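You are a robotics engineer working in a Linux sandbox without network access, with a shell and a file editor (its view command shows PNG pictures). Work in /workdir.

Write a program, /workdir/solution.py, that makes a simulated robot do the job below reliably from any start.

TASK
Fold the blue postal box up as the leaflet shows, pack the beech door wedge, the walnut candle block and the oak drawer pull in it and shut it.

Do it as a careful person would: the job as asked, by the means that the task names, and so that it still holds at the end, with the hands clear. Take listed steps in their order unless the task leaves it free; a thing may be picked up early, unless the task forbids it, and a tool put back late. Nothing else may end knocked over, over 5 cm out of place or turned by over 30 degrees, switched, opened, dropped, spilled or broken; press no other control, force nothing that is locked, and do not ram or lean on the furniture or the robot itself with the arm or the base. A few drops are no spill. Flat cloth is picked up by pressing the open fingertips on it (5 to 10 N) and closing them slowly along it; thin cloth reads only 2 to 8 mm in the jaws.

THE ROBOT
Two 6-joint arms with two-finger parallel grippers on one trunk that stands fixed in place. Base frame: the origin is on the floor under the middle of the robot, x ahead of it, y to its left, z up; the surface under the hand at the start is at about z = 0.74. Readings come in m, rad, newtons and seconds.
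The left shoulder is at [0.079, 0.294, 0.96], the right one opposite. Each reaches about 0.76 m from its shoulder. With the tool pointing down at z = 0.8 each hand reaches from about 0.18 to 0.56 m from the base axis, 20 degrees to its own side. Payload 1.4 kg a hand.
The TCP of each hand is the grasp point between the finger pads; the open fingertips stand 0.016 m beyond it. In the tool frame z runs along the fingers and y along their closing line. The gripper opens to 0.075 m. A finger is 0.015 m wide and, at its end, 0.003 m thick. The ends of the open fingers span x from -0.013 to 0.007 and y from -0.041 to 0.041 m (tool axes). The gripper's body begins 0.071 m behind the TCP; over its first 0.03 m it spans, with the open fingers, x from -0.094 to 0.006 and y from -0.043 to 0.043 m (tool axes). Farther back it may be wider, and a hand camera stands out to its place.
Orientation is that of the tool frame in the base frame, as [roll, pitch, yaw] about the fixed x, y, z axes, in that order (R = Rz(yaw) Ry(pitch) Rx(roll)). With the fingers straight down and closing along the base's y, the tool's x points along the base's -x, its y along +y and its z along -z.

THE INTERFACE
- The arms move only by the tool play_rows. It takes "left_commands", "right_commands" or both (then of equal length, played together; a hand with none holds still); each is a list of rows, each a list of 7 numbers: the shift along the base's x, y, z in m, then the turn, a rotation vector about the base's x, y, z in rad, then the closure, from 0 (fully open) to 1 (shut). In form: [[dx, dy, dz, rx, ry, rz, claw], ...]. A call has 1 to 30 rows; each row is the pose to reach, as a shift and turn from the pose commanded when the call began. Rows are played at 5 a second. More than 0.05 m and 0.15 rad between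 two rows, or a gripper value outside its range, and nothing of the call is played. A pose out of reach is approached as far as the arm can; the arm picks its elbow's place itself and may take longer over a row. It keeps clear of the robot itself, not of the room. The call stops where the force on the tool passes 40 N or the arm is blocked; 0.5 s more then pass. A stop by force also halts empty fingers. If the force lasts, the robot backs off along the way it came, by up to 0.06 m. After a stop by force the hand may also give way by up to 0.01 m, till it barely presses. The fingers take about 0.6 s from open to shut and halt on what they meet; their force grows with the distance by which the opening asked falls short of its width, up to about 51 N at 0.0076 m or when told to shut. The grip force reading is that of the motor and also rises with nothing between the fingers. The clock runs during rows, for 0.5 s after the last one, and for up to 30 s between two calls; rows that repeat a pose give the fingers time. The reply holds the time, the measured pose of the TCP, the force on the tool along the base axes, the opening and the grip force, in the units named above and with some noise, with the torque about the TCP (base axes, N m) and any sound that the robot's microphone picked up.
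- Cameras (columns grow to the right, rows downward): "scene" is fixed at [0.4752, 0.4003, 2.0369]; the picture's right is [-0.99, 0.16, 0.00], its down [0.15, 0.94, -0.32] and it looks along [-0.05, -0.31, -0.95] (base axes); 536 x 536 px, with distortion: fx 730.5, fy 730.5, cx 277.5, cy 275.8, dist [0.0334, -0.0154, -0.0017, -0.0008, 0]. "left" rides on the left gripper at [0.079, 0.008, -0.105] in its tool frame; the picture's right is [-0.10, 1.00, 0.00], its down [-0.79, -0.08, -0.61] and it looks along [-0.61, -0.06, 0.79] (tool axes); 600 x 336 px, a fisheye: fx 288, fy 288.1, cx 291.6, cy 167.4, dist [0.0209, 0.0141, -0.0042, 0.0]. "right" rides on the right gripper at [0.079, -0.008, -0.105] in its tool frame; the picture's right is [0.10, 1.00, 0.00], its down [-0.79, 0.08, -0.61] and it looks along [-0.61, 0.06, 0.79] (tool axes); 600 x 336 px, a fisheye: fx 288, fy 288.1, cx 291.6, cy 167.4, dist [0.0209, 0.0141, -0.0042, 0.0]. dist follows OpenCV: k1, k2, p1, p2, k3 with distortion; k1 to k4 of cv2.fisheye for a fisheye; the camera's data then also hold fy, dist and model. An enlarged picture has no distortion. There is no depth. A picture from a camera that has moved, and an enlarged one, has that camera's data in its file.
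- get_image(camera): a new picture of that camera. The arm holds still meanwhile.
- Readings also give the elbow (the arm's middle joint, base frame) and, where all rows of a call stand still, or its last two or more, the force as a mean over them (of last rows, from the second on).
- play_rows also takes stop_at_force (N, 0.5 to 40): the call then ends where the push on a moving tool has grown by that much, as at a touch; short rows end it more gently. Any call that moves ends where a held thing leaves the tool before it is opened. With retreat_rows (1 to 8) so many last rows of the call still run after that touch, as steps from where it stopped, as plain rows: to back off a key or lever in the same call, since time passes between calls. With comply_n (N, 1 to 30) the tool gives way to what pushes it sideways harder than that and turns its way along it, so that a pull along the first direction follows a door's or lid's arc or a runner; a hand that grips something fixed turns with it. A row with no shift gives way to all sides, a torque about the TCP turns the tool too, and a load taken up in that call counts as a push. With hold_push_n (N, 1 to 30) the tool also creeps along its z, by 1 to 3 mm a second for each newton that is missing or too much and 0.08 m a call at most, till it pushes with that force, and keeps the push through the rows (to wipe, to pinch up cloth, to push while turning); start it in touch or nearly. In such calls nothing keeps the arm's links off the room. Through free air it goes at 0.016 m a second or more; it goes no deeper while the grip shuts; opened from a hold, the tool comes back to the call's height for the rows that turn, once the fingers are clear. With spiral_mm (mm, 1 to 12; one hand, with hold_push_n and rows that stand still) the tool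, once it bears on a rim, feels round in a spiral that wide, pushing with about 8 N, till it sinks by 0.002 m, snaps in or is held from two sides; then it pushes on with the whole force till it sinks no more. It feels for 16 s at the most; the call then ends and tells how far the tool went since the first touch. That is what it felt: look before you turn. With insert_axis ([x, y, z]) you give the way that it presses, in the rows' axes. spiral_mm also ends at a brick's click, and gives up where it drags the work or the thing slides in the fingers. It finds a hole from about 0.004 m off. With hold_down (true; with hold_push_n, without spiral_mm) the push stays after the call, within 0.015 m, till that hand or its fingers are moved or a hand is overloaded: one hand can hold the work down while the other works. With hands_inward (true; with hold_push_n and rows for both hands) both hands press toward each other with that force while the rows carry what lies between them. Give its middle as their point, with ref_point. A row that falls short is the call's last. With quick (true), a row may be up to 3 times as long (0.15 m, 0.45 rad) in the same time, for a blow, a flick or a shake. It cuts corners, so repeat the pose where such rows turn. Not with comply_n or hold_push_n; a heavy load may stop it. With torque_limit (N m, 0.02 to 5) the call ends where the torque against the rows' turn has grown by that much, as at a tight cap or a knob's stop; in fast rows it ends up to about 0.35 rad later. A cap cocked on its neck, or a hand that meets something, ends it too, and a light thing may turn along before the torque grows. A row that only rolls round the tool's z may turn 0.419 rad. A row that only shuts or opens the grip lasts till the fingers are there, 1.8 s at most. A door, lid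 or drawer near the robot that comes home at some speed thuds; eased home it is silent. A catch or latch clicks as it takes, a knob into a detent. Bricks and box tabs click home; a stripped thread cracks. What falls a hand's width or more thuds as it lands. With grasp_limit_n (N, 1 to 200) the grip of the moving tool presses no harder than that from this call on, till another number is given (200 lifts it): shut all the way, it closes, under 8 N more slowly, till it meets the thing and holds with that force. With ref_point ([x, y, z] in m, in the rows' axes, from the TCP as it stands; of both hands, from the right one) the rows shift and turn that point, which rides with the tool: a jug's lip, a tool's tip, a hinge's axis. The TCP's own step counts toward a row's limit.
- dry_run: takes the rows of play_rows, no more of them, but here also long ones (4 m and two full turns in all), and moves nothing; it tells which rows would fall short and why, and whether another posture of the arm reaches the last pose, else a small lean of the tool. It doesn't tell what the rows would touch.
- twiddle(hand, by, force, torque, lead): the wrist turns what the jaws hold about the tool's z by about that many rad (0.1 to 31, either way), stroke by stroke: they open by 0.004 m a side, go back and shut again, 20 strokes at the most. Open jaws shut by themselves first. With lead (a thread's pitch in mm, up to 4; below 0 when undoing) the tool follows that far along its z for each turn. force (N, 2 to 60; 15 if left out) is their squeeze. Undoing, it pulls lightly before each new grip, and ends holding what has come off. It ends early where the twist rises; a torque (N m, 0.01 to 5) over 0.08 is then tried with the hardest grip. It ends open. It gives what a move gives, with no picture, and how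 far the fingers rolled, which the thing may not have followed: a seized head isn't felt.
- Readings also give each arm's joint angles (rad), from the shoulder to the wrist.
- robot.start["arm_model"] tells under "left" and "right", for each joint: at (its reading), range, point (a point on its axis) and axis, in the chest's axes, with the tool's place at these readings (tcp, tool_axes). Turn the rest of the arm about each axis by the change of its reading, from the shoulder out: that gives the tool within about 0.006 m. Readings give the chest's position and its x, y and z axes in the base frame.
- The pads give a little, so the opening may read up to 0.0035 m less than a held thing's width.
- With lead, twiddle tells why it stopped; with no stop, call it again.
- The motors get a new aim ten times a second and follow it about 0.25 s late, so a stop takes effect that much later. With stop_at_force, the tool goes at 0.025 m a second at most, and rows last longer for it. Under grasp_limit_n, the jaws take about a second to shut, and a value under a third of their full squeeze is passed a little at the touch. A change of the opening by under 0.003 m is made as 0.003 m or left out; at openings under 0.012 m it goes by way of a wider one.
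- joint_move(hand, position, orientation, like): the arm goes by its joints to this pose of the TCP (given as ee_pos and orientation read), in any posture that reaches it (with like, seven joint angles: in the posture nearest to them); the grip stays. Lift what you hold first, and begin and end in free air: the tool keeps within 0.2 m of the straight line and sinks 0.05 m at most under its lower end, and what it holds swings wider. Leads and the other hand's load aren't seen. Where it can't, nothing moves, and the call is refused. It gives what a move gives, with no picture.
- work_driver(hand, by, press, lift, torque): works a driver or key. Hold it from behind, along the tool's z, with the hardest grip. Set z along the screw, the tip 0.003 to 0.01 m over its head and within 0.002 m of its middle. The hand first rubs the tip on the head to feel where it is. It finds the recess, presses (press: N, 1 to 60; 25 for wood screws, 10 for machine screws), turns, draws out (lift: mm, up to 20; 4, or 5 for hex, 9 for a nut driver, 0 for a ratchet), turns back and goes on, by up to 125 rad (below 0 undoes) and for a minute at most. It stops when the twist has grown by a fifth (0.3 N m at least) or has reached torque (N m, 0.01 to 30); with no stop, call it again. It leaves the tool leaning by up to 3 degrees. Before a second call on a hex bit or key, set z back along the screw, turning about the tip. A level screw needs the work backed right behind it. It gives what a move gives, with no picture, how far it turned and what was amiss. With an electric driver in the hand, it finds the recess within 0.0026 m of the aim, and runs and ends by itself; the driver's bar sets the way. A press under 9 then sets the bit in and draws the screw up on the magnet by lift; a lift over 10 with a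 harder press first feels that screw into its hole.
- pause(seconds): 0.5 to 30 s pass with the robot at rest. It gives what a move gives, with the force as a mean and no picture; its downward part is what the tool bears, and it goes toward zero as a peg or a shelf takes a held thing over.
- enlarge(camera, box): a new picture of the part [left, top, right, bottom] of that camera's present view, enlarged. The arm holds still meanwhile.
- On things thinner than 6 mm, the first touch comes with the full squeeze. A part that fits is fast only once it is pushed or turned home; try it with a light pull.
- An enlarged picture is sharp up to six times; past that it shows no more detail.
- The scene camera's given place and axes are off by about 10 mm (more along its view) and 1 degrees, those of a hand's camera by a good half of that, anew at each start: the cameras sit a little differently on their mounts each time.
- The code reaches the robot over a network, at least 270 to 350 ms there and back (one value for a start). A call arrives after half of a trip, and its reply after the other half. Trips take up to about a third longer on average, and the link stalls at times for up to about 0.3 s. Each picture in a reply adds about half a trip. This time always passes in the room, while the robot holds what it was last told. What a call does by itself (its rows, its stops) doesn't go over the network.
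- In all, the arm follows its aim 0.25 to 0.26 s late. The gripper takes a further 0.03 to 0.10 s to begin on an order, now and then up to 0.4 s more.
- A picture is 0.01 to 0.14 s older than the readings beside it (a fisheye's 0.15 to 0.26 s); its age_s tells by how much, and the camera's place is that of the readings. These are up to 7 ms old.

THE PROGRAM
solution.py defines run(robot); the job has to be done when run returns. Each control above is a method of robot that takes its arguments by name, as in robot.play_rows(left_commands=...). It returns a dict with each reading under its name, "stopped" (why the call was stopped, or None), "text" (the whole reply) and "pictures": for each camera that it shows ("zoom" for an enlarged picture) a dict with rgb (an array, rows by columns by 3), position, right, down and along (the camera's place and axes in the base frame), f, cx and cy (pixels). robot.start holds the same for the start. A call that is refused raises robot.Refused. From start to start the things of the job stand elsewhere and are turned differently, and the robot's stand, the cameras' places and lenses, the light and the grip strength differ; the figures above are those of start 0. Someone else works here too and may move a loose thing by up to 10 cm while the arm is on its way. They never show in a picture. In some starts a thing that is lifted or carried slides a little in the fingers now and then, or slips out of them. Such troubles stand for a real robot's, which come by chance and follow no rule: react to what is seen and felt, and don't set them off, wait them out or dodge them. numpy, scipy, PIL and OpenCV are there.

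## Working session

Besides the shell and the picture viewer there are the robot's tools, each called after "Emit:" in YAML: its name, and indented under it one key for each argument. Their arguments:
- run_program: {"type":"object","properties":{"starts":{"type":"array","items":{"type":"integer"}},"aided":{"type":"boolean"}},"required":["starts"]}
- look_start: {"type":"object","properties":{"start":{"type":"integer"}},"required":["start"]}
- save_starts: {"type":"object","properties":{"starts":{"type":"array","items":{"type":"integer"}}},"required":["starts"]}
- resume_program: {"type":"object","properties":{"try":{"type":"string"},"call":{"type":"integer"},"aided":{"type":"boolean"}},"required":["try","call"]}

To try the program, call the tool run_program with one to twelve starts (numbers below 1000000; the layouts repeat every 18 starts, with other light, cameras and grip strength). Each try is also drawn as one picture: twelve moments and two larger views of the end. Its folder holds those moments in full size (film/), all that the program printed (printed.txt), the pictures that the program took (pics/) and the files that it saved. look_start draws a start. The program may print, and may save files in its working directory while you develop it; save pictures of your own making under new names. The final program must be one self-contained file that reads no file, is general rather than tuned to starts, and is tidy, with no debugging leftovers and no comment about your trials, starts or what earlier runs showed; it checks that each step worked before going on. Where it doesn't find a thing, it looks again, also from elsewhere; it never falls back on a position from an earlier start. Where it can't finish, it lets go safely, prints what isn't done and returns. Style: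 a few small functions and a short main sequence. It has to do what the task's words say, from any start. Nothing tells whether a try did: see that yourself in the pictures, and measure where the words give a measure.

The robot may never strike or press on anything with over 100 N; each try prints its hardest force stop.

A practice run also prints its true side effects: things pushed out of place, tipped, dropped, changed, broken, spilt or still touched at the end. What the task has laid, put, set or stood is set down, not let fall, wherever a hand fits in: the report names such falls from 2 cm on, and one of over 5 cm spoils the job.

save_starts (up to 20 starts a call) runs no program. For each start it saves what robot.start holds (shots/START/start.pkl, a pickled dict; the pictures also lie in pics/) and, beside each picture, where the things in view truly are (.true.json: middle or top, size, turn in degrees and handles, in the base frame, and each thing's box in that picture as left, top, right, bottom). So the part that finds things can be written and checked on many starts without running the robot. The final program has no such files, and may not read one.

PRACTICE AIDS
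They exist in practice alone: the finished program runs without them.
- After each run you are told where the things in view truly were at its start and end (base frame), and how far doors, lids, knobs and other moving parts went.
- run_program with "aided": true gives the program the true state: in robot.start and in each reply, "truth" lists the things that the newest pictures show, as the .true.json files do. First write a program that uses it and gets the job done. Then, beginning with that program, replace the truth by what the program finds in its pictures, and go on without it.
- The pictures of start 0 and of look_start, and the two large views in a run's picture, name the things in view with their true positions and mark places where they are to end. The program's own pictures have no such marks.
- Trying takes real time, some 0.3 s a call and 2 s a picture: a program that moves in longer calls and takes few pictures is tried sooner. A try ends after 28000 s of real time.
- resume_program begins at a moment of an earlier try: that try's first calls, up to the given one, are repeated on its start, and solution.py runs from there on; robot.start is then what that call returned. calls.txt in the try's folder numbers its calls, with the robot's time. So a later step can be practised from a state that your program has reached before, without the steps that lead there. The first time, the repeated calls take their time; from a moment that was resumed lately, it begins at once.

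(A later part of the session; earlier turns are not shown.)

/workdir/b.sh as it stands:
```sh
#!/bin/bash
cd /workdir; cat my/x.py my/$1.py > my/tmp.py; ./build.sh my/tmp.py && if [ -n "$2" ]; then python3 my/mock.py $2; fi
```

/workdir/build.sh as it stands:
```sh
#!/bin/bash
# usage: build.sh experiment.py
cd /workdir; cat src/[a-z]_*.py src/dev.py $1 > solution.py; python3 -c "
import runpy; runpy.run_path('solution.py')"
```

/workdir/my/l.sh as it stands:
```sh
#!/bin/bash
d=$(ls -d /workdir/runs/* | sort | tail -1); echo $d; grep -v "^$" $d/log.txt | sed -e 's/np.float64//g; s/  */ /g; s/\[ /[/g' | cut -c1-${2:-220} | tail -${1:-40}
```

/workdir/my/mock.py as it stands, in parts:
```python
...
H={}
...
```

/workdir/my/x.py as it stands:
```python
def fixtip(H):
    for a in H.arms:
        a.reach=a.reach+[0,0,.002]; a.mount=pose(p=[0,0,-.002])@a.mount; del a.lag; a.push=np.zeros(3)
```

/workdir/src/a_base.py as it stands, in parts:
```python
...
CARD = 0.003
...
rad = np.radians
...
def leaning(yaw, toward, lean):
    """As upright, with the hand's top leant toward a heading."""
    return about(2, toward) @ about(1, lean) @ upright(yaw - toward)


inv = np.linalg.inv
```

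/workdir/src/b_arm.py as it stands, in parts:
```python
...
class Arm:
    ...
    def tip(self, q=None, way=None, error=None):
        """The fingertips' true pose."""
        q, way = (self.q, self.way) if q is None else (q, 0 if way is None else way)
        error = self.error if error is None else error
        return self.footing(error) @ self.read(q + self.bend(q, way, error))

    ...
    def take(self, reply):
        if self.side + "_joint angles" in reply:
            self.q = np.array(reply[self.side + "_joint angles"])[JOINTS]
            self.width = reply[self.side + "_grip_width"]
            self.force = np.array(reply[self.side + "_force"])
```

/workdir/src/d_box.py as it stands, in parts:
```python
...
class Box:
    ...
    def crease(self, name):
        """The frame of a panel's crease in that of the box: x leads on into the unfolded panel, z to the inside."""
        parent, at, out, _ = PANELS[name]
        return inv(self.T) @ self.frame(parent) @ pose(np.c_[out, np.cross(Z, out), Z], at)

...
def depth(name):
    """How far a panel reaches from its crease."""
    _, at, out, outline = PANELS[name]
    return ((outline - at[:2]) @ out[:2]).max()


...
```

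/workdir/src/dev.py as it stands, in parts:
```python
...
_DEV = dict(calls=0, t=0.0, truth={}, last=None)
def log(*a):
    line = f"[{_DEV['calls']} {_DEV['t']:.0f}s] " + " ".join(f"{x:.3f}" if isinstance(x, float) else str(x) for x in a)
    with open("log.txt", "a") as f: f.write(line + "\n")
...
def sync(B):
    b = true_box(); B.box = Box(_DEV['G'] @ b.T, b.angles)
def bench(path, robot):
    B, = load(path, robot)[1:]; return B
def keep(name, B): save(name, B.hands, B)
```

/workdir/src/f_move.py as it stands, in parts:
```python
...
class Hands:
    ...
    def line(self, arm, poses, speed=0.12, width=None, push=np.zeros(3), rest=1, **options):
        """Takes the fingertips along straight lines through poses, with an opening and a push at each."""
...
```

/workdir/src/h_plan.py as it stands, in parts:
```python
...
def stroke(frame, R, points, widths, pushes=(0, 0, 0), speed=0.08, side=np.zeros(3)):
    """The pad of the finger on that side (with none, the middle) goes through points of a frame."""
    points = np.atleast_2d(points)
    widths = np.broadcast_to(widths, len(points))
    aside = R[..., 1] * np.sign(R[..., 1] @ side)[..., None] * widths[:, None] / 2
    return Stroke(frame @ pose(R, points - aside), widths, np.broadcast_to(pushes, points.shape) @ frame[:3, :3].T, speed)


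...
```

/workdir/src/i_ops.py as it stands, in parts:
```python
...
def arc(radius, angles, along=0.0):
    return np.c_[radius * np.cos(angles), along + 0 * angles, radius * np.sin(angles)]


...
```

```bash
cd /workdir && cat src/f_move.py src/g_shape.py src/h_plan.py src/i_ops.py src/j_job.py
```

```text
# ---------------------------------------------------------------- moving

def between(A, B, fractions):
    s = np.asarray(fractions)[:, None]
    return pose(turn(s * turn_of(B[:3, :3] @ A[:3, :3].T)) @ A[:3, :3], A[:3, 3] + s * (B[:3, 3] - A[:3, 3]))


def timed(poses, speed):
    """Poses a row apart along a way through the given ones (a repeat lasts a row), and their places among those."""
    lengths = [max(np.linalg.norm(B[:3, 3] - A[:3, 3]) / speed, np.linalg.norm(turn_of(B[:3, :3] @ A[:3, :3].T))
                   / min(0.55, 8 * speed), 0.2 * np.allclose(A, B), 1e-6) for A, B in zip(poses, poses[1:])]
    marks = np.r_[0, np.cumsum(lengths)]
    steps = np.r_[np.ones(int(np.ceil(marks[-1] * 5 - 0.4))), 0.4]
    times = np.cumsum(steps) / steps.sum() * marks[-1]
    places = np.interp(times, marks, np.arange(len(poses)))
    legs = np.minimum(places.astype(int), len(lengths) - 1)
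    return np.array([between(poses[k], poses[k + 1], [s - k])[0] for k, s in zip(legs, places)]), places


def resampled(values, places):
    return np.array([np.interp(places, np.arange(len(values)), column) for column in np.transpose(values)]).T


class Hands:
    """Both arms, moved in true coordinates."""

    def __init__(self, robot):
        self.robot = robot
        self.arms = self.left, self.right = Arm(robot.start, "left"), Arm(robot.start, "right")
        self.heard = ""

    def take(self, reply):
        for arm in self.arms:
            arm.take(reply)
        return reply

    def play(self, paths, claws=None, pushes=None, **options):
        """Plays joint paths, a row for each entry, for one arm or both."""
        count = max(len(path) for path in paths.values())
        plans = {}
        for arm, path in paths.items():
            index = np.minimum(np.arange(count), len(path) - 1)
            path = np.asarray(path)[index]
            push = np.broadcast_to((pushes or {}).get(arm, 0.0), (index[-1] + 1, 3))[index]
            aims = np.clip(arm.aims(path) + arm.strain(path, push), *(arm.range + [.004, -.004]).T)
            arm.goal, arm.push = path[-1], push[-1]
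            plans[arm] = np.c_[aims, np.broadcast_to((claws or {}).get(arm, arm.claw), index[-1] + 1)[index].clip(0, 1)]
        return self.send(plans, **options)

    def send(self, plans, **options):
        plans = spaced(plans)
        for first in range(0, len(next(iter(plans.values()))), 30):
            part = {arm: plan[first:first + 30] for arm, plan in plans.items()}
            rows = {arm.side + "_commands": arm.rows(plan[:, :6], plan[:, 6]) for arm, plan in part.items()}
            reply = self.take(self.robot.play_rows(**rows, **options))
            for arm, plan in part.items():
                arm.aim, arm.claw = plan[-1, :6], plan[-1, 6]
            if reply["stopped"]:
                log("STOPPED", reply["stopped"])
                for arm in self.arms:
                    arm.rest()
                break
        return reply

    def line(self, arm, poses, speed=0.12, width=None, push=np.zeros(3), rest=1, **options):
        """Takes the fingertips along straight lines through poses, with an opening and a push at each."""
        steps, places = timed([arm.tip(arm.goal), *poses], speed)
        path, margin = arm.solve(steps)
        if margin[-1] < -0.02:
            raise Failed("a hand can't reach")
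        claw = arm.claw if width is None else 1 - np.asarray(width) / JAW
        extras = np.c_[np.broadcast_to(claw, len(poses)), np.broadcast_to(push, (len(poses), 3))]
        extras = resampled(np.vstack([np.r_[arm.claw, arm.push], extras]), places)
        index = np.minimum(np.arange(len(path) + rest), len(path) - 1)
        return self.play({arm: path[index]}, {arm: extras[index, 0]}, {arm: extras[index, 1:]}, **options)

    def swing(self, ways, widths=None):
        """Takes arms through free air by their joints, together, through the given joint angles."""
        ways = {arm: np.vstack([arm.goal, way]) for arm, way in ways.items()}
        fine = np.linspace(0, len(next(iter(ways.values()))) - 1, 121)
        seconds = 1e-6
        for arm, way in ways.items():
            T = arm.read(resampled(way, fine))
            seconds = np.maximum(seconds, np.maximum(
                np.linalg.norm(np.diff(T[:, :3, 3], axis=0), axis=1) / 0.2,
                np.linalg.norm(turn_of(T[1:, :3, :3] @ np.swapaxes(T[:-1, :3, :3], 1, 2)), axis=1) / 0.65))
        steps = np.r_[0.6, np.ones(int(seconds.sum() * 5)), 0.5, 0.2, 0]
        places = np.interp(np.cumsum(steps) / steps.sum() * seconds.sum(), np.r_[0, np.cumsum(seconds)], fine)
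        return self.play({arm: resampled(way, places) for arm, way in ways.items()},
                         {arm: 1 - width / JAW for arm, width in (widths or {}).items()})

    def other(self, arm):
        return self.left if arm is self.right else self.right

    def settle(self, arm, T, within=0.001, tries=3):
        """Corrects the hand's place in free air till it is within so much of the pose."""
        for _ in range(tries):
            if np.linalg.norm(arm.tip()[:3, 3] - T[:3, 3]) < within:
                break
            self.send({arm: np.tile(np.r_[arm.nudged(arm.solve(T)[0]), arm.claw], (2, 1))})

    def picture(self, arm):
        return self.robot.get_image(camera=arm.side)["pictures"][arm.side]


def spaced(plans):
    """Puts rows in between wherever a step would be too long for the robot."""
    plans = {arm: np.vstack([np.r_[arm.aim, arm.claw], plan]) for arm, plan in plans.items()}
    need = 0
    for arm, plan in plans.items():
        T = arm.read(plan[:, :6]) @ pose(p=-TIP * Z)
        need = np.maximum.reduce([need + 0 * plan[1:, 0], np.linalg.norm(np.diff(T[:, :3, 3], axis=0), axis=1) / 0.047,
                                  np.linalg.norm(turn_of(T[1:, :3, :3] @ np.swapaxes(T[:-1, :3, :3], 1, 2)), axis=1) / 0.144])
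    at = np.concatenate([k + np.arange(1, n + 1) / n for k, n in enumerate(need.astype(int) + 1)])
    return {arm: resampled(plan, at) for arm, plan in plans.items()}


# ---------------------------------------------------------------- clearances

def beads(a, b, r0, r1, n):
    return np.linspace([*a, r0], [*b, r1], n) / 1e3


# Balls (x, y, z, radius) in the fingertips' frame that fill one finger and the rest of a hand.
FINGER = np.vstack([beads((3.5, 1, -2), (2, 4, -28), 2, 4.5, 3), beads((-3.5, 1, -2), (-22, 4, -28), 2, 4.5, 3),
                    beads((0, 7, -42), (-29, 7, -42), 7.5, 7, 2), beads((-4, 10, -57), (-46, 10, -57), 11, 10, 3),
                    beads((-5, 12, -74), (-85, 12, -76), 12, 11, 4)])
HAND = np.vstack([beads((-7, y, -95), (-79, y, -95), 17, 17, 4) for y in (-28, 0, 28)]
                 + [beads((-44, 0, -124), (-44, 0, -194), 31, 31, 3), beads((-82, 0, -117), (-82, 0, -117), 18, 18, 1),
                    beads((5, 0, -133), (55, 0, -133), 12, 12, 3), beads((85, 0, -130), (85, 0, -130), 21, 21, 1)])
TIPS = 12                        # so many of an arm's balls, the first ones, are meant to touch things
CHEST = (np.eye(4), np.array([-0.16, -0.46, 0.835]), np.array([0.16, 0.46, 0.893]))


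def arm_balls(arm, q, width):
    """Middles and radii of the balls that fill an arm, but for its shoulder."""
    q = q + arm.error[0]
    shoulder, elbow, fore, wrist = np.moveaxis(arm.skeleton(q)[0][..., None, :], -3, 0)
    across = heading(arm.sign * q[..., :1] + np.pi / 2)
    up, out = np.cross(unit(fore - elbow), across), np.cross(unit(wrist - fore), across)
    s = np.linspace(0, 1, 6)[:, None]
    links = np.concatenate([shoulder + (elbow - shoulder) * s[3:], elbow + (fore - elbow) * s + 0.058 * (1 - s) * up,
                            (fore + wrist) / 2, wrist + 0.052 * out], -2)
    sides = np.tile([1, -1], len(FINGER))[:, None]
    hand = np.vstack([np.repeat(FINGER, 2, 0) * np.c_[sides ** 2, sides, sides ** 2, sides ** 2], HAND])
    spread = np.multiply.outer(width, np.vstack([sides * Y / 2, 0 * HAND[:, :3]]))
    middles = np.concatenate([apply(arm.read(q), hand[:, :3] + spread), links], -2)
    radii = np.r_[hand[:, 3], np.array([35, 40, 45, 42, 38, 35, 33, 33, 36, 34, 37]) / 1e3]
    return np.float32(apply(arm.footing(arm.error), middles)), np.float32(radii)


def gaps(balls, blocks):
    """How far each ball stays from the nearest of some blocks (pose, low corner, high corner)."""
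    middles, radii = balls
    nearest = np.ones(middles.shape[:-1])
    for T, low, high in blocks:
        beyond = np.abs((middles - apply(T, (low + high) / 2)) @ T[:3, :3]) - (high - low) / 2
        nearest = np.minimum(nearest, np.sqrt((np.maximum(beyond, 0) ** 2).sum(-1)))
    return nearest - radii


def ball_gap(a, b):
    """How far two sets of balls stay apart."""
    square = (a[0] ** 2).sum(-1)[..., :, None] + (b[0] ** 2).sum(-1)[..., None, :] - 2 * a[0] @ np.swapaxes(b[0], -1, -2)
    return ((np.sqrt(np.abs(square)) - b[1]).min(-1) - a[1]).min(-1)


def over_table(balls):
    return balls[0][..., 2] - balls[1] - TABLE


# ---------------------------------------------------------------- planning

Stroke = namedtuple("Stroke", "poses widths pushes speed")      # of the fingertips, in the box's frame
Work = namedtuple("Work", "strokes holds cost")                 # holds: where the other hand may press on the card
Plan = namedtuple("Plan", "room arm strokes hold")              # hold: the other hand's pose in the box's frame
AMPLE = 0.02                                                    # more room than this is no better
HOLD, HOVER = 10.0, 0.06                                        # the holding hand's push, and its height before
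HOLD_TURNS = np.array([(yaw, toward, lean) for yaw in rad(np.arange(0, 360, 24)) for lean in rad([12, 30, 45])
                       for toward in rad(np.arange(0, 360, 30 if lean > 0.3 else 90))])


def stroke(frame, R, points, widths, pushes=(0, 0, 0), speed=0.08, side=np.zeros(3)):
    """The pad of the finger on that side (with none, the middle) goes through points of a frame."""
    points = np.atleast_2d(points)
    widths = np.broadcast_to(widths, len(points))
    aside = R[..., 1] * np.sign(R[..., 1] @ side)[..., None] * widths[:, None] / 2
    return Stroke(frame @ pose(R, points - aside), widths, np.broadcast_to(pushes, points.shape) @ frame[:3, :3].T, speed)


def corner_drop(R):
    """How far the fingertips' lowest corner lies under their middle."""
    return 0.006 * np.abs(R[..., 2, 0])


def elbow_room(arm, T, width, push, things, panels):
    """The balls of an arm at some poses and at its aims for them, and the room that it has, in m or tens of rad."""
    q, margin = arm.solve(T)
    aim = q + arm.strain(q, push)
    balls, aimed = arm_balls(arm, q, width), arm_balls(arm, aim, width)
    margin = np.minimum.reduce([margin, arm.margin(aim), 2.25 - q[..., 2]])
    card = np.minimum(gaps(balls, panels), over_table(balls))[..., TIPS:].min(-1)
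    room = np.minimum.reduce([(margin - 0.03) / 10, card + 0.004, gaps(balls, things).min(-1) - 0.008,
                              gaps(aimed, [CHEST]).min(-1) - 0.008])
    return q, np.stack([balls[0], aimed[0]]), balls[1], room


def best_hold(arm, box, points, things, panels, swept):
    """The best pose to press on one of the points, clear of the balls that the other arm sweeps."""
    R = leaning(*HOLD_TURNS.T)
    down = pose(R[:, None], apply(box.T, points) + corner_drop(R)[:, None, None] * Z).reshape(-1, 4, 4)
    cost = np.add.outer(0.004 * HOLD_TURNS[:, 2], 0.0004 * np.arange(len(points))).ravel()
    able = arm.solve(down)[1] > 0.1
    best = -1, None
    if not able.any():
        return best
    down, cost = down[able], cost[able]
    _, middles, radii, room = elbow_room(arm, np.stack([down, raised(down, HOVER)]), 0, [[-HOLD * Z], [0 * Z]], things, panels)
    room = np.minimum(room.min(0), AMPLE) - cost
    for batch in np.array_split(np.argsort(-room), len(room) // 40 + 1):
        if room[batch[0]] <= best[0] + 0.001:
            break
        apart = np.minimum(ball_gap((middles[:, 0, batch], radii), swept).min(0),
                           ball_gap((middles[0, 1, batch], radii), [part[:len(radii)] for part in swept]))
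        score = np.minimum(room[batch], apart - 0.01 - cost[batch])
        if score.max() > best[0]:
            best = score.max(), inv(box.T) @ down[batch[score.argmax()]]
    return best


def choose(arms, box, things, works, moving=(), states=()):
    """The arm and the way of working that leave the most room, with a hold for the other hand if one is asked for.

    The panels named moving pass through the given states of the box."""
    standing = box.blocks([name for name in PANELS if name not in moving])
    passing = standing + [block for state in states for block in state.blocks(moving)]
    poses, widths, pushes = (np.array([np.concatenate([s[k] for s in work.strokes]) for work in works]) for k in range(3))
    options = []
    for arm in arms:
        q, middles, radii, room = elbow_room(arm, box.T @ poses, widths, pushes @ box.T[:3, :3].T, things, standing)
        room = np.minimum(room.min(1), AMPLE) - [work.cost for work in works] - (np.abs(np.diff(q, axis=1)).max((1, 2)) > 2)
        options += [(room[k], arm, work, middles[:, k], radii) for k, work in enumerate(works)]
    best = Plan(-1, None, None, None)
    for room, arm, work, middles, radii in sorted(options, key=lambda option: -option[0])[:12]:
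        if room <= max(best.room + 0.002, -0.015):
            break
        hold = None
        if work.holds is not None:
            other = arms[1 - arms.index(arm)]
            held, hold = best_hold(other, box, work.holds, things, passing, outstanding(middles, radii))
            room = min(room, held - work.cost)
        if room > best.room:
            best = Plan(room, arm, work.strokes, hold)
    return best


def outstanding(middles, radii, count=7):
    """The balls of a few of an arm's postures, the first one first, that stand for all of them."""
    middles = middles.reshape(-1, len(radii), 3)
    picked = [0]
    for _ in range(count - 1):
        picked.append(np.abs(middles[:, None] - middles[picked]).max((2, 3)).min(1).argmax())
    return middles[picked].reshape(-1, 3), np.tile(radii, count)


def standby(arm):
    """Joint angles with the hand out of the way, on its own side."""
    return arm.solve(pose(upright(np.pi + 0.7 * np.sign(arm.foot[1])), [0.25, np.sign(arm.foot[1]) * 0.48, 0.98]))[0]


def route(arms, goals, widths, things, panels):
    """Joint angles for both arms to pass through on the way to their goals, clear of all things and of each other."""
    ends = np.array([[arm.goal for arm in arms], [goals.get(arm, arm.goal) for arm in arms]])
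    free = np.array([arm in goals for arm in arms])[:, None]
    away = np.array([standby(arm) for arm in arms])
    rng = np.random.default_rng(0)
    best = np.inf, None
    for spread in (0, 0.1, 0.2, 0.3, 0.4, 0.4, 0.6, 0.6):
        count = 60 if spread else 1
        share = np.sort(rng.uniform(-0.3, 1.3, (count, 2, 2, 1)), 1).clip(0, 1) if spread else np.reshape([.3, .6], (1, 2, 1, 1))
        vias = ends[0] + share * (ends[1] - ends[0])
        vias += free * spread * (rng.uniform(0, 2, (count, 1, 2, 1)) ** 2 / 2 * (away - vias)
                                 + rng.normal(size=(count, 1, 2, 6)) * 0.6 - np.array([0, 1, 1, -2, 0, 0]) / 3)
        ways = np.concatenate([np.broadcast_to(ends[:1], (count, 1, 2, 6)), vias, np.broadcast_to(ends[1:], (count, 1, 2, 6))], 1)
        q = np.concatenate([np.linspace(ways[:, k], ways[:, k + 1], 9, axis=1) for k in range(3)], 1)
        balls = [arm_balls(arm, q[:, :, k], max(arm.width, widths.get(arm, 0))) for k, arm in enumerate(arms)]
        rooms = [ball_gap(*balls) - 0.01]
        for k, arm in enumerate(arms):
            rooms += [gaps(balls[k], things).min(-1) - 0.01, np.minimum(gaps(balls[k], panels), over_table(balls[k])).min(-1),
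                      arm.margin(q[:, :, k]) / 5]
        rooms = np.array(rooms)
        lack = (np.minimum(np.minimum(rooms[..., :1], rooms[..., -1:]) - 0.003, 0.015) - rooms).max((0, 2)).clip(0)
        cost = 1000 * lack + (np.abs(np.diff(ways, axis=1)) * [2, 2, 1, 1, 1, 1]).max((2, 3)).sum(1)
        if cost.min() < best[0]:
            best = cost.min(), ways[cost.argmin()], lack[cost.argmin()]
        if best[2] < 0.001:
            break
    log("route", spread, best[0], best[2])
    if best[2] > 0.012:
        raise Failed("no free way for the arms")
    return {arm: best[1][1:, k] for k, arm in enumerate(arms) if arm in goals}


# ---------------------------------------------------------------- the ways of working on the card

def arc(radius, angles, along=0.0):
    return np.c_[radius * np.cos(angles), along + 0 * angles, radius * np.sin(angles)]


def pad_turns(lean, pitches=(0, 15, -15, 30, -30)):
    """Ways to hold the hand with its jaws closing along x and its top leant that way, and what each costs."""
    return [(leaning(yaw, 0, lean) @ about(1, rad(pitch)), abs(pitch) / 8e3)
            for yaw in (np.pi / 2, -np.pi / 2) for pitch in pitches]


def flap_works(box, name, until):
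    """One pad lifts a flat panel by its edge, gets behind it and bends it over."""
    frame, r = box.crease(name), depth(name)
    places = {"side": (0, 0.05, -0.05), "wing": (0.225, 0.205, 0.245), "flap": (0, 0.035, -0.035), "inne": (0,)}[name[:4]]
    works = []
    for along in np.multiply(places, frame[1, 1] if name[:4] == "wing" else 1):
        holds = apply(frame, [[-back, along + aside, CARD / 2] for back in (0.1, 0.125, 0.075) for aside in (0, 0.018, -0.018)])
        for R, cost in pad_turns(rad(7)):
            low = (corner_drop(R) - CARD / 2) * Z
            land, edge = np.array([[r + 0.007, along, 0], [r - 0.002, along, 0]]) + low
            up, over = rad([2, 15, 30, 45]), np.linspace(rad(60), until, 8)
            inward = np.interp(over, rad([45, 90]), [0, 0.009])
            behind = arc(r - inward, over, along) + arc(CARD / 2, over - np.pi / 2) + corner_drop(R) * Z
            path = [(land + 0.05 * Z, 0 * Z, 0.1), ([land + 0.005 * Z, land, land], [0 * Z, -2 * Z, -2.5 * Z], 0.05),
                    ([edge] * 4, [[-3, 0, -2], [-5.5, 0, -2], [-5.5, 0, -2], [-5, 0, -1]], 0.03),
                    (arc(r - 0.002, up, along) + low, arc(-4.5, up) + arc(1, up + np.pi / 2), 0.06),
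                    (behind, arc(-np.interp(over, rad([45, 80]), [4.5, 0]), over), 0.06),
                    ([behind[-1] + 0.02 * Z, behind[-3] + [0.015, 0, 0.02], land + 0.06 * Z], 0 * Z, 0.08)]
            works.append(Work([stroke(frame, R, points, 0.04, push, speed, X) for points, push, speed in path], holds, cost))
    return works


# ---------------------------------------------------------------- the job

class Bench:
    """The hands, and what is known of the things before them."""

    def __init__(self, hands, box, leaflet, items):
        self.hands, self.box, self.leaflet, self.items = hands, box, leaflet, items

    def things(self):
        return [CHEST, *self.leaflet, *self.items.values()]

    def travel(self, poses, widths):
        goals = {arm: arm.solve(T)[0] if np.ndim(T) == 2 else T for arm, T in poses.items()}
        self.hands.swing(route(self.hands.arms, goals, widths, self.things(), self.box.blocks()), widths)

    def plan(self, works, moving=(), states=()):
        t0 = time.time()
        plan = choose(self.hands.arms, self.box, self.things(), works, moving, states)
        log("plan", moving[:1], plan.room, plan.arm and plan.arm.side, "%.1fs" % (time.time() - t0), describe(plan))
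        if plan.room < -0.006:
            raise Failed("the hands have no room")
        return plan

    def begin(self, plan):
        """Brings the working hand to its start, and has the other one press the card down or keep away."""
        arm, other = plan.arm, self.hands.other(plan.arm)
        aside = standby(other) if plan.hold is None else raised(self.box.T @ plan.hold, 0.06)
        self.travel({arm: self.box.T @ plan.strokes[0].poses[0], other: aside}, {arm: plan.strokes[0].widths[0], other: 0})
        if plan.hold is not None:
            down = self.box.T @ plan.hold
            self.hands.line(other, [raised(down, 0.006), down, raised(down, -0.002)], 0.06, push=[0 * Z, 0 * Z, -Z])
            self.hands.line(other, [down], push=-10 * Z, rest=2)

    def do(self, arm, s, **options):
        reply = self.hands.line(arm, self.box.T @ s.poses, s.speed, s.widths, s.pushes @ self.box.T[:3, :3].T, **options)
        note(self, arm, s)
        return reply

    def end(self, plan):
        if plan.hold is not None:
            other = self.hands.other(plan.arm)
            self.hands.line(other, [other.tip(), raised(other.tip(), 0.06)], 0.1)
```

```bash
cd /workdir && cat > my/e10.py <<'E'
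def main(robot):
    B=bench('/workdir/runs/030_start6/ck_w90.pkl',robot); H=B.hands; name='side-'
    arm=H.right; fr=B.box.crease(name); along=-.04; yaw=-np.pi/2; r=depth(name); w=.04; W=(B.box.T@fr)[:3,:3]
    R=leaning(yaw,0,rad(5)); off=np.zeros(3)
    def go(tag,pts,push,speed,rest=1,servo=0):
        s=stroke(fr,R,np.array(pts)+off*(servo>0),w,push,speed,X); H.line(arm,B.box.T@s.poses,s.speed,s.widths,s.pushes@B.box.T[:3,:3].T,rest=rest)
        T=inv(B.box.T@fr)@arm.tip(); pad=T[:3,3]+T[:3,1]*np.sign(T[0,1])*w/2
        if tag: log(tag,np.round(pad[::2]*1e3,1),'err',np.round((pad-pts[-1])[::2]*1e3,1),_DEV['truth'][name]['now'],'F',(arm.force@W)[::2],'off',np.round(off[::2]*1e3),_DEV['truth'][name]['pivot'])
        off[:]+=servo*(pts[-1]-pad)
    def under(a):
        a=rad(np.atleast_1d(a)); return arc(r-.009,a,along)+arc(CARD/2,a-np.pi/2)
    def force(a):
        a=rad(np.atleast_1d(a)); return arc(np.interp(a,rad([90,140,170]),[5.5,8,12]),a+np.pi/2)
    def bend(a0,a1):
        off[:]=0
        A=np.linspace(a0,a1,int((a1-a0)/12)+2); go('to%d'%a1,under(A),force(A),.06,1,.5)
        go('to%d'%a1,under(a1),force(a1),.05,1,.5)
        go('to%d'%a1,under(a1),force(a1),.05,1,.5)
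        b=0.5*a1-15
        go('rest',under(np.linspace(a1-10,b,6)),0*Z,.07,2); sync(B)
        return b
    b=40
    for a in (90,120,140,155,170): b=bend(b,a)
    H.take(H.robot.pause(seconds=30)); go('later',under(b),0*Z,.05)
    keep('w170',B)
E
./b.sh e10 10
```

```text
[85 29s] to155 [-50.8   7.3] err [-13.5 -11.7] 33.900 F [0. 0.] off [13. 11.] [0.43, -0.055, 0.741]
[86 30s] to155 [-44.4  12.6] err [-7.  -6.5] 33.900 F [0. 0.] off [20. 16.] [0.43, -0.055, 0.741]
[87 33s] rest [20.8 36.6] err [0.1 0.1] 33.900 F [0. 0.] off [23. 20.] [0.43, -0.055, 0.741]
[88 36s] to170 [-54.8 -17.5] err [-13.8 -26.2] 33.900 F [0. 0.] off [0. 0.] [0.43, -0.055, 0.741]
[89 37s] to170 [-47.7  -5.4] err [ -6.7 -14.2] 33.900 F [0. 0.] off [ 7. 13.] [0.43, -0.055, 0.741]
[90 39s] to170 [-44.4   1.1] err [-3.4 -7.7] 33.900 F [0. 0.] off [10. 20.] [0.43, -0.055, 0.741]
[91 41s] rest [15.8 38.9] err [0.1 0.1] 33.900 F [0. 0.] off [12. 24.] [0.43, -0.055, 0.741]
[93 43s] later [15.8 38.9] err [0.1 0.1] 33.900 F [0. 0.] off [12. 24.] [0.43, -0.055, 0.741]
[93 43s] CHECKPOINT w170 call 93
```

Emit:
resume_program:
  try: "030_start6"
  call: 71
  aided: true

```text
start 6: the program ran to its end; ended at 232 s after 22 calls; force stops 0; side effects: post box is still touched; picture: runs/031_start6/film.png
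truly, at the start (base frame, m): blue postal box middle [0.357, -0.019, 0.741], turned 153.0 degrees; beech door wedge middle [0.608, 0.043, 0.754], turned 100.0 degrees; blue postal box inside top [0.356, -0.02, 0.743], turned 153.0 degrees; walnut candle block middle [0.675, -0.045, 0.754], turned 155.0 degrees; oak drawer pull middle [0.562, 0.226, 0.754], turned 47.0 degrees; blue postal box right front ear middle [0.305, 0.128, 0.741], turned to -0.0 degrees (shut 90.0, open 0.0); blue postal box front wall middle [0.405, 0.077, 0.741], turned to -0.0 degrees (shut 90.0, open 0.0); blue postal box wall top middle [0.418, 0.103, 0.741], turned to -0.0 degrees (shut 90.0, open 0.0); blue postal box right side middle [0.256, 0.032, 0.741], turned to 0.0 degrees (shut 90.0, open 0.0); blue postal box inner wall middle [0.431, 0.128, 0.741], turned to -0.0 degrees (shut 90.0, open 0.0); blue postal box back wall middle [0.308, -0.115, 0.741], turned to -0.0 degrees (shut 90.0, open 0.0); blue postal box lid middle [0.262, -0.206, 0.741], turned to 0.0 degrees (shut 90.0, open 0.0); blue postal box left back ear middle [0.409, -0.165, 0.741], turned to 0.0 degrees (shut 90.0, open 0.0); blue postal box left lid wing middle [0.352, -0.254, 0.741], turned to 0.0 degrees (shut 90.0, open 0.0); blue postal box right back ear middle [0.209, -0.064, 0.741], turned to 0.0 degrees (shut 90.0, open 0.0); blue postal box right lid wing middle [0.17, -0.163, 0.741], turned to 0.0 degrees (shut 90.0, open 0.0)
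truly, at the end (base frame, m): blue postal box middle [0.353, -0.016, 0.741], turned 153.0 degrees; beech door wedge middle [0.608, 0.043, 0.754], turned 100.0 degrees; blue postal box inside top [0.353, -0.018, 0.743], turned 153.0 degrees; walnut candle block middle [0.675, -0.045, 0.754], turned 155.0 degrees; oak drawer pull middle [0.562, 0.226, 0.754], turned 47.0 degrees; blue postal box left side middle [0.428, -0.054, 0.767], turned to 95.0 degrees (shut 90.0, open 0.0); blue postal box left back ear middle [0.401, -0.151, 0.769], turned to -42.6 degrees (shut 90.0, open 0.0); blue postal box back wall middle [0.305, -0.112, 0.742], turned to 0.1 degrees (shut 90.0, open 0.0); blue postal box right side middle [0.253, 0.035, 0.742], turned to 0.1 degrees (shut 90.0, open 0.0); blue postal box right back ear middle [0.205, -0.061, 0.742], turned to 0.2 degrees (shut 90.0, open 0.0); blue postal box left front ear middle [0.491, 0.026, 0.769], turned to -42.6 degrees (shut 90.0, open 0.0); blue postal box lid middle [0.259, -0.203, 0.742], turned to -0.1 degrees (shut 90.0, open 0.0); blue postal box front wall middle [0.402, 0.08, 0.742], turned to 0.1 degrees (shut 90.0, open 0.0); blue postal box right lid wing middle [0.166, -0.16, 0.742], turned to 0.0 degrees (shut 90.0, open 0.0); blue postal box right front ear middle [0.302, 0.13, 0.742], turned to -0.0 degrees (shut 90.0, open 0.0); blue postal box left lid wing middle [0.348, -0.252, 0.742], turned to 0.0 degrees (shut 90.0, open 0.0)
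truly, parts that move: blue postal box right front ear turns from 90 (shut) to 0 (open) degrees: -0 at the start, -0 to -0 on the way, -0 at the end; blue postal box front wall turns from 90 (shut) to 0 (open) degrees: -0 at the start, -0 to 0.4 on the way, 0.1 at the end; blue postal box wall top turns from 90 (shut) to 0 (open) degrees: -0 at the start, -0 to -0 on the way, -0 at the end; blue postal box right side turns from 90 (shut) to 0 (open) degrees: 0 at the start, 0 to 0.1 on the way, 0.1 at the end; blue postal box inner wall turns from 90 (shut) to 0 (open) degrees: -0 at the start, -0 to -0 on the way, -0 at the end; blue postal box back wall turns from 90 (shut) to 0 (open) degrees: -0 at the start, -0 to 0.1 on the way, 0.1 at the end; blue postal box lid turns from 90 (shut) to 0 (open) degrees: 0 at the start, -0.1 to 0 on the way, -0.1 at the end; blue postal box left back ear turns from 90 (shut) to 0 (open) degrees: 0 at the start, -78.7 to 0 on the way, -42.6 at the end
```

```bash
cd /workdir && my/l.sh 50 200
```

```text
/workdir/runs/031_start6
[72 161s] to90 [-10.4 41. ] err [-11.9 -0.9] 103.000 F [8.598 -1.3 ] off [0. 0.] [0.43, -0.055, 0.741]
[73 162s] to90 [-8.7 40.9] err [-10.2 -1. ] 99.300 F [-3.094 0. ] off [6. 0.] [0.43, -0.055, 0.741]
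[74 164s] to90 [-6.1 41.6] err [-7.6 -0.3] 96.700 F [-3.897 1.1 ] off [11. 1.] [0.43, -0.055, 0.741]
[75 166s] rest [36.4 19.7] err [-0.7 0. ] 54.100 F [-6.321 1.7 ] off [15. 1.] [0.43, -0.055, 0.741]
[76 168s] to120 [-31.4 31. ] err [-11.8 -6.1] 135.000 F [9.456 -0.8 ] off [0. 0.] [0.43, -0.055, 0.741]
[77 170s] to120 [-33.3 32.6] err [-13.7 -4.4] 134.500 F [-1.846 2.9 ] off [6. 3.] [0.43, -0.055, 0.741]
[78 171s] to120 [-31.1 33.6] err [-11.5 -3.4] 131.800 F [-3.589 2.1 ] off [13. 5.] [0.43, -0.055, 0.741]
[79 174s] rest [30.8 28. ] err [0.1 -0.6] 75.200 F [-5.962 1. ] off [18. 7.] [0.43, -0.055, 0.741]
[80 177s] to140 [-36. 29.8] err [-4.9 1.7] 139.200 F [8.194 4.1 ] off [0. 0.] [0.43, -0.055, 0.741]
[81 178s] to140 [-38.3 28.6] err [-7.1 0.5] 141.200 F [-0.375 8. ] off [2. -1.] [0.43, -0.055, 0.741]
[82 180s] to140 [-38. 27.5] err [-6.9 -0.6] 141.400 F [-1.003 7.9 ] off [6. -1.] [0.43, -0.055, 0.741]
[83 182s] rest [26. 33.4] err [0.7 -0.1] 82.400 F [-6.753 0.2 ] off [9. -1.] [0.43, -0.055, 0.741]
[84 185s] to155 [-37.8 24.3] err [-0.5 5.3] 145.100 F [5.085 15.6 ] off [0. 0.] [0.43, -0.055, 0.741]
[85 187s] to155 [-39.7 21.9] err [-2.4 2.9] 149.200 F [1.241 13.4 ] off [0. -3.] [0.43, -0.055, 0.741]
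[86 188s] to155 [-41.9 17.7] err [-4.5 -1.4] 156.200 F [2.039 10.8 ] off [1. -4.] [0.43, -0.055, 0.741]
[87 191s] rest [23. 37.1] err [2.4 0.6] 89.700 F [-6.265 1.1 ] off [4. -3.] [0.43, -0.055, 0.741]
[88 194s] to170 [-46.7 15.1] err [-5.7 6.3] 161.000 F [2.585 17.9 ] off [0. 0.] [0.43, -0.055, 0.741]
[89 195s] to170 [-46.3 14.2] err [-5.3 5.5] 161.000 F [-3.479 18.5 ] off [3. -3.] [0.43, -0.055, 0.741]
[90 197s] to170 [-46.2 14. ] err [-5.2 5.2] 161.100 F [-3.241 19.6 ] off [5. -6.] [0.43, -0.055, 0.741]
[91 200s] rest [16.4 38.8] err [0.7 -0. ] 95.000 F [-5.424 0.6 ] off [8. -9.] [0.43, -0.055, 0.741]
[93 232s] later [19.4 37.9] err [3.7 -1. ] 95.000 F [-3.753 0.7 ] off [8. -9.] [0.43, -0.055, 0.741]
[93 232s] CHECKPOINT w170 call 93
```

```bash
cd /workdir && cat src/dev.py my/x.py build.sh my/mock.py && cat my/e9.py && cat src/c_cam.py src/e_see.py
```

```text
# ---------------------------------------------------------------- DEV
import pickle, time, os, traceback
np.set_printoptions(precision=3, suppress=True, linewidth=220)
_LOG = []
_DEV = dict(calls=0, t=0.0, truth={}, last=None)
def log(*a):
    line = f"[{_DEV['calls']} {_DEV['t']:.0f}s] " + " ".join(f"{x:.3f}" if isinstance(x, float) else str(x) for x in a)
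    with open("log.txt", "a") as f: f.write(line + "\n")
_NAMES = {'right side':'side+','left side':'side-','right front ear':'front ear+','left front ear':'front ear-','right back ear':'back ear+','left back ear':'back ear-',
 'front wall':'front','wall top':'rim','inner wall':'inner','back wall':'back','lid':'lid','lid flap':'flap','right lid wing':'wing+','left lid wing':'wing-'}
class Spy:
    def __init__(s, robot):
        s.r = robot; s.start = robot.start; s.Refused = robot.Refused; s.note(robot.start)
    def note(s, r):
        _DEV['t'] = r.get('t', _DEV['t']); _DEV['last'] = r
        _DEV['seen'] = set()
        for t in r.get('truth') or []:
            n = t['name'].replace('blue postal box ', ''); n = _NAMES.get(n, n); _DEV['truth'][n] = t; _DEV['seen'].add(n)
    def __getattr__(s, n):
        def f(**k):
            r = getattr(s.r, n)(**k); _DEV['calls'] += 1; s.note(r)
            ex = [l for l in r['text'].split('\n') if not l.startswith(('left', 'right', 't:', 'taken', 'chest', 'stops so')) or 'short' in l]
            if any(ex) and n != 'enlarge': log('TEXT', ex)
            return r
        return f
def tr(*names):
    T = _DEV['truth']; b = T.get('blue postal box')
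    if not b: return ''
    return f"box {b['centre']} yaw {b['yaw']} tilt {b['tilt']} " + " ".join(f"{n}={T[n]['now']:.1f}{'' if n in _DEV['seen'] else '?'}" for n in (names or PANELS) if n in T and 'now' in T[n] and (names or abs(T[n]['now']) > 0.5))
def true_box():
    T = _DEV['truth']; b = T['blue postal box']
    return Box(flat_pose(*b['centre'][:2], rad(b['yaw'])), {n: rad(T[n]['now']) for n in PANELS if n in T})
def save(name, *objs):
    hands = objs[0]; r = hands.robot; hands.robot = None
    pickle.dump((_DEV, objs), open(f"ck_{name}.pkl", "wb")); hands.robot = r
    log("CHECKPOINT", name, "call", _DEV['calls'])
def load(path, robot):
    class U(pickle.Unpickler):
        def find_class(s, m, n):
            return globals()[n] if n in globals() and isinstance(globals()[n], type) and not m.startswith(('numpy', 'scipy')) else super().find_class(m, n)
    d, objs = U(open(path, "rb")).load(); _DEV.update(d); objs[0].robot = Spy(robot)
    for a in objs[0].arms:
        if np.shape(getattr(a, 'goal', 0)) != (6,): a.goal = a.q.copy()
    return objs
def publish():
    import sys, types
    m = types.ModuleType(Arm.__module__); m.__dict__.update(globals()); sys.modules[Arm.__module__] = m
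def snap(hands, box=(0, 0, 536, 536)):
    return hands.robot.enlarge(camera='scene', box=list(box))['pictures']['zoom']
def run(robot):
    publish()
    try:
        main(robot)
    except Exception:
        log(traceback.format_exc()); print(traceback.format_exc()[-600:])
def describe(plan):
    if plan.arm is None: return ''
    d=lambda T: "p%s cam %.0f lean %.0f to %.0f" % (np.round(T[:3,3]*1e3), np.degrees(azimuth(T[:3,0])), np.degrees(np.arccos(-T[2,2])), np.degrees(azimuth(-T[:3,2])))
    return d(plan.strokes[0].poses[0]) + ('' if plan.hold is None else ' HOLD ' + d(plan.hold))
def note(B, arm, s):
    p = apply(inv(B.box.T), arm.tip()[:3, 3])
    log('  at', np.round(p*1e3,1), 'off', np.round((p - s.poses[-1][:3, 3])*1e3,1), 'w %.1f' % (arm.width*1e3), tr())
def true_box():
    T = _DEV['truth']; b = T['blue postal box']
    ang = {n: rad(T[n]['now']) for n in PANELS if n in T}
    x0 = np.r_[b['centre'][:2], rad(b['yaw'])]
    m = Box(np.eye(4), ang); P = [np.zeros(2)]; Q = [b['centre'][:2]]
    for n in PANELS:
        if n in T and n in _DEV['seen'] and 'pivot' in T[n] and n[:4] != 'wing' and 'ear' not in n and abs(m.crease(n)[2,3]) < .003:
            P.append(m.crease(n)[:2, 3]); Q.append(T[n]['pivot'][:2])
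    P = np.c_[np.array(P), np.zeros(len(P))]
    x = least_squares(lambda x: np.r_[(apply(flat_pose(*x), P)[:, :2] - Q).ravel(), (x[2]-x0[2])*.05], x0).x
    return Box(flat_pose(*x), ang)
def leaflet_blocks(x, y, yaw):
    T = flat_pose(x, y, yaw)
    return [(T @ pose(about(0, s * rad(20)), [0, s * 0.0965, 0]), np.array([-.21, -.004, 0]), np.array([.21, .004, .282])) for s in (1, -1)]
def true_items(G=np.eye(4)):
    return {n.split()[0]: (G @ flat_pose(*t['centre'][:2], rad(t['yaw'])), np.array(t['size']) * [-.5, -.5, 0], np.array(t['size']) * [.5, .5, 1])
            for n, t in _DEV['truth'].items() if n.split()[0] in ('beech', 'walnut', 'oak')}
def sync(B):
    b = true_box(); B.box = Box(_DEV['G'] @ b.T, b.angles)
def bench(path, robot):
    B, = load(path, robot)[1:]; return B
def keep(name, B): save(name, B.hands, B)
def fixtip(H):
    for a in H.arms:
        a.reach=a.reach+[0,0,.002]; a.mount=pose(p=[0,0,-.002])@a.mount; del a.lag; a.push=np.zeros(3)
#!/bin/bash
# usage: build.sh experiment.py
cd /workdir; cat src/[a-z]_*.py src/dev.py $1 > solution.py; python3 -c "
import runpy; runpy.run_path('solution.py')"
"""kinematic-only rehearsal of solution.py (needs a load() of a checkpoint)"""
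import runpy,os,sys,numpy as np,shutil
os.makedirs('/tmp/mock',exist_ok=True); os.chdir('/tmp/mock')
if os.path.exists('log.txt'): os.remove('log.txt')
G={'__name__':'<run_path>'}; exec(compile(open('/workdir/solution.py').read(),'solution.py','exec'),G)
H={}
old=G['load']
def load(p,r):
    o=old(p,r); H['h']=o[0]; return o
G['load']=load
class R:
    start={}; Refused=Exception; t=0
    def rep(s): return dict(stopped=None,text='',pictures={'zoom':None,'left':None,'right':None},t=s.t)
    def play_rows(s,**k):
        r=s.rep()
        for a in H['h'].arms:
            rows=k.get(a.side+'_commands')
            if rows is None: continue
            rows=np.array(rows); assert len(rows)<=30
            d=np.diff(np.vstack([np.zeros(7),rows]),axis=0); assert np.linalg.norm(d[:,:3],axis=1).max()<.05
            T=a.read(a.aim)@G['pose'](p=[0,0,-.018]); T=G['pose'](G['turn'](rows[-1,3:6])@T[:3,:3],T[:3,3]+rows[-1,:3])@G['pose'](p=[0,0,.018])
            e=a.error; a.error=e*0; q=a.solve(T)[0]; a.error=e
            q=q-a.lag(q,a.way)
            r.update({a.side+'_joint angles':np.insert(q,2,0),a.side+'_grip_width':.075*(1-rows[-1,6]),a.side+'_force':[0,0,0]}); n=len(rows)
        s.t+=n*.2+.85; r['t']=s.t
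        return r
    def __getattr__(s,n): return lambda **k:s.rep()
G['run'](R())
L=open('log.txt').read().split('\n'); print('\n'.join(l[:200] for l in L[-int(sys.argv[1]) if len(sys.argv)>1 else -4:]))
def main(robot):
    H,box=load('/workdir/runs/006_start6/ck_touched.pkl',robot); fixtip(H)
    G=_DEV['G']=box.T@inv(true_box().T)
    B=Bench(H,box,[(G@T,a,b) for T,a,b in leaflet_blocks(.547,-.325,rad(-130))],true_items(G))
    arm=H.right; f=10; fr=.4
    R=upright(azimuth(B.box.T[:3,3]-arm.foot)+np.pi); T=pose(R,apply(B.box.T,[0,0,CARD]))
    B.travel({arm:raised(T,.02)},{arm:0})
    H.line(arm,[raised(T,.004),T,T,T],.05,push=[0*Z,-2*Z,-f*Z,-f*Z]); sync(B); b0=B.box.T; h0=arm.tip()
    D=lambda A,B_:np.round(np.r_[(B_-A)[:3,3]*1e3,np.degrees(wrap(azimuth(B_[:3,0])-azimuth(A[:3,0])))],1)
    v=np.array([.025,-.045,0]); d=unit(v)
    for k in (.1,.4,.7,1):
        H.line(arm,[pose(R,T[:3,3]+k*v)],.04,push=f*(fr*d-Z),rest=1); sync(B)
        log(k,'hand',D(h0,arm.tip()),'box',D(b0,B.box.T),'F',arm.force)
    H.line(arm,[arm.tip(),raised(arm.tip(),.04)],.08); sync(B); log('   after',D(b0,B.box.T),tr())
    for name in ('side-','side+'):
        plan=B.plan(flap_works(B.box,name,rad(165)),family(name),[B.box.folded({name:a}) for a in rad([45,90,130,165])])
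        B.begin(plan); sync(B); log(tr())
        for s in plan.strokes[1:]: B.do(plan.arm,s)
        H.picture(plan.arm)
        B.end(plan); sync(B)
        keep(name,B)
    snap(H,(100,150,480,530))


# ---------------------------------------------------------------- cameras

def camera_pose(picture):
    axes = np.array([picture["right"], picture["down"], picture["along"]]).T
    return pose(Rotation.from_matrix(axes).as_matrix(), picture["position"])


def project(picture, T, points):
    """Pixels of points for the picture's camera standing at T."""
    p = (points - T[:3, 3]) @ T[:3, :3]
    k, model = picture.get("dist"), picture.get("model")
    x, y = p[..., 0] / np.maximum(p[..., 2], 1e-3), p[..., 1] / np.maximum(p[..., 2], 1e-3)
    if model == "fisheye":
        r = np.hypot(p[..., 0], p[..., 1]) + 1e-12
        t = np.minimum(np.arctan2(r, p[..., 2]), 1.6)
        s = t * np.polyval([k[3], k[2], k[1], k[0], 1], t * t) / r
        x, y = p[..., 0] * s, p[..., 1] * s
    elif k is not None:
        r2 = np.minimum(x * x + y * y, 1.0)
        s = np.polyval([k[4], k[1], k[0], 1], r2)
        x, y = (x * s + 2 * k[2] * x * y + k[3] * (r2 + 2 * x * x),
                y * s + k[2] * (r2 + 2 * y * y) + 2 * k[3] * x * y)
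    return np.stack([picture["f"] * x + picture["cx"], picture.get("fy", picture["f"]) * y + picture["cy"]], -1)


def blueness(rgb):
    rgb = rgb.astype(np.float32)
    return (rgb[..., 2] - rgb[..., 0]) / (rgb[..., 2] + rgb[..., 0] + 30)


def sample(image, pixels):
    return map_coordinates(image, [pixels[..., 1], pixels[..., 0]], order=1, cval=np.nan)


# ---------------------------------------------------------------- seeing the blank

def blue_edges(picture, T, points, along, outward, reach):
    """Looks across model edges for the step from blue to not blue: found?, its pixel, the edge's normal."""
    if "blue" not in picture:
        rgb = cv2.GaussianBlur(picture["rgb"].astype(np.float32), (0, 0), 0.7)
        picture["blue"] = rgb[..., 2] - rgb[..., 0], blueness(rgb)
    at = project(picture, T, points)
    normal = unit((project(picture, T, points + 1e-3 * along) - at)[:, ::-1] * [1, -1] + 1e-9)
    normal *= np.sign(((project(picture, T, points + 1e-3 * outward) - at) * normal).sum(1))[:, None]
    steps = np.arange(-reach - 4, reach + 4.01, 0.5)
    level, hue = (sample(image, at[:, None] + normal[:, None] * steps[:, None]) for image in picture["blue"])
    fall = np.where((hue[:, 2:-14] > 0.12) & (hue[:, 14:-2] < -0.04), level[:, 6:-10] - level[:, 10:-6], 0)
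    best = np.clip(fall.argmax(1), 1, fall.shape[1] - 2)
    a, b, c = (fall[np.arange(len(best)), best + d] for d in (-1, 0, 1))
    offset = steps[8:-8][best] + 0.25 * (a - c) / np.minimum(a - 2 * b + c, -1e-6)
    return (b > 8) & (a > 0) & (c > 0) & (b >= a) & (b >= c), at + normal * offset[:, None], normal


def sight_blank(picture, guess, reaches=(30, 20, 10, 5, 3, 2)):
    """The camera's pose over the flat blank, and the root of its certainty; None if it doesn't fit."""
    x, spread = np.zeros(6), np.r_[[0.02] * 3, [0.1] * 3]
    for reach in reaches:
        found, pixels, normal = blue_edges(picture, guess @ small_pose(x), RIM, np.cross(Z, RIM_OUT), RIM_OUT, reach)
        if found.sum() < 40:
            return None

        def misfit(x):
            off = project(picture, guess @ small_pose(x), RIM[found]) - pixels[found]
            return np.r_[(off * normal[found]).sum(1), x / spread * reach / 5]
        fit = least_squares(misfit, x, loss="cauchy", f_scale=reach / 5, x_scale=spread, max_nfev=15)
        x = fit.x
    if np.median(np.abs(fit.fun[:-6])) > 0.4:
        return None
    doubt = inv(fit.jac.T @ fit.jac) * 0.6 ** 2 + np.diag(np.r_[[0.0005] * 3, [0.002] * 3] ** 2)
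    return guess @ small_pose(x), np.linalg.cholesky(inv(doubt)).T


def fingertip_pixels(arm, pictures):
    """The open fingers' ends, which stay put while the blue card moves behind them."""
    hue = np.percentile([blueness(p["rgb"]) for p in pictures], 75, axis=0).astype(np.float32)
    level = np.percentile([p["rgb"][..., 2] - p["rgb"][..., 0].astype(float) for p in pictures], 75, axis=0)
    ends = []
    for x, y in project(pictures[0], arm.mount, FINGER_ENDS).astype(int):
        window = np.s_[y - 30:y + 40, x - 35:x + 35]
        patch = cv2.resize(level[window], None, fx=4, fy=4, interpolation=cv2.INTER_CUBIC)
        dark = np.uint8(patch < np.median(level[window][hue[window] > 0.12]) / 2)
        _, labels, stats, _ = cv2.connectedComponentsWithStats(dark)
        rows, columns = np.nonzero(labels == 1 + stats[1:, 4].argmax())
        top = rows < rows.min() + 6
        ends.append([x - 35 + (columns[top].mean() + 0.5) / 4 - 0.5, y - 30 + rows.min() / 4 - 0.5])
    return np.array(ends)


FINGER_ENDS = np.array([[0.0055, -0.0385, -0.002], [0.0055, 0.0385, -0.002]])


def fit_arms(sights, ends, blank):
    """Sets the arms' errors so that all their views of the blank agree; gives the blank's pose."""
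    arms = list(ends)

    def misfit(x):
        seen_from = inv(flat_pose(*x[:3]))
        out = [x[3:], (x[:3] - blank) / [0.02, 0.02, 0.05]]
        for arm, error in zip(arms, x[3:].reshape(-1, 5, 6) * ARM_SPREAD):
            q, way, seen, root = (np.array(column) for column in zip(*sights[arm]))
            mount = arm.mount @ small_pose(error[2])
            off = inv(seen) @ seen_from @ arm.tip(q, way, error) @ mount
            out.append((root @ np.c_[off[:, :3, 3], turn_of(off[:, :3, :3])][..., None]).ravel())
            picture, pixels = ends[arm]
            out.append((project(picture, mount, FINGER_ENDS) - pixels).ravel() / 0.4)
        return np.concatenate(out)
    fit = least_squares(misfit, np.r_[blank, np.zeros(30 * len(arms))], loss="soft_l1", f_scale=2.5, max_nfev=25,
                        x_scale=np.r_[0.01, 0.01, 0.02, np.ones(30 * len(arms))])
    for arm, error in zip(arms, fit.x[3:].reshape(-1, 5, 6) * ARM_SPREAD):
        arm.error = error
    log("fit", fit.cost, len(fit.fun), fit.x[:3], [a.error * 1e3 for a in arms])
    return fit.x[:3]
```

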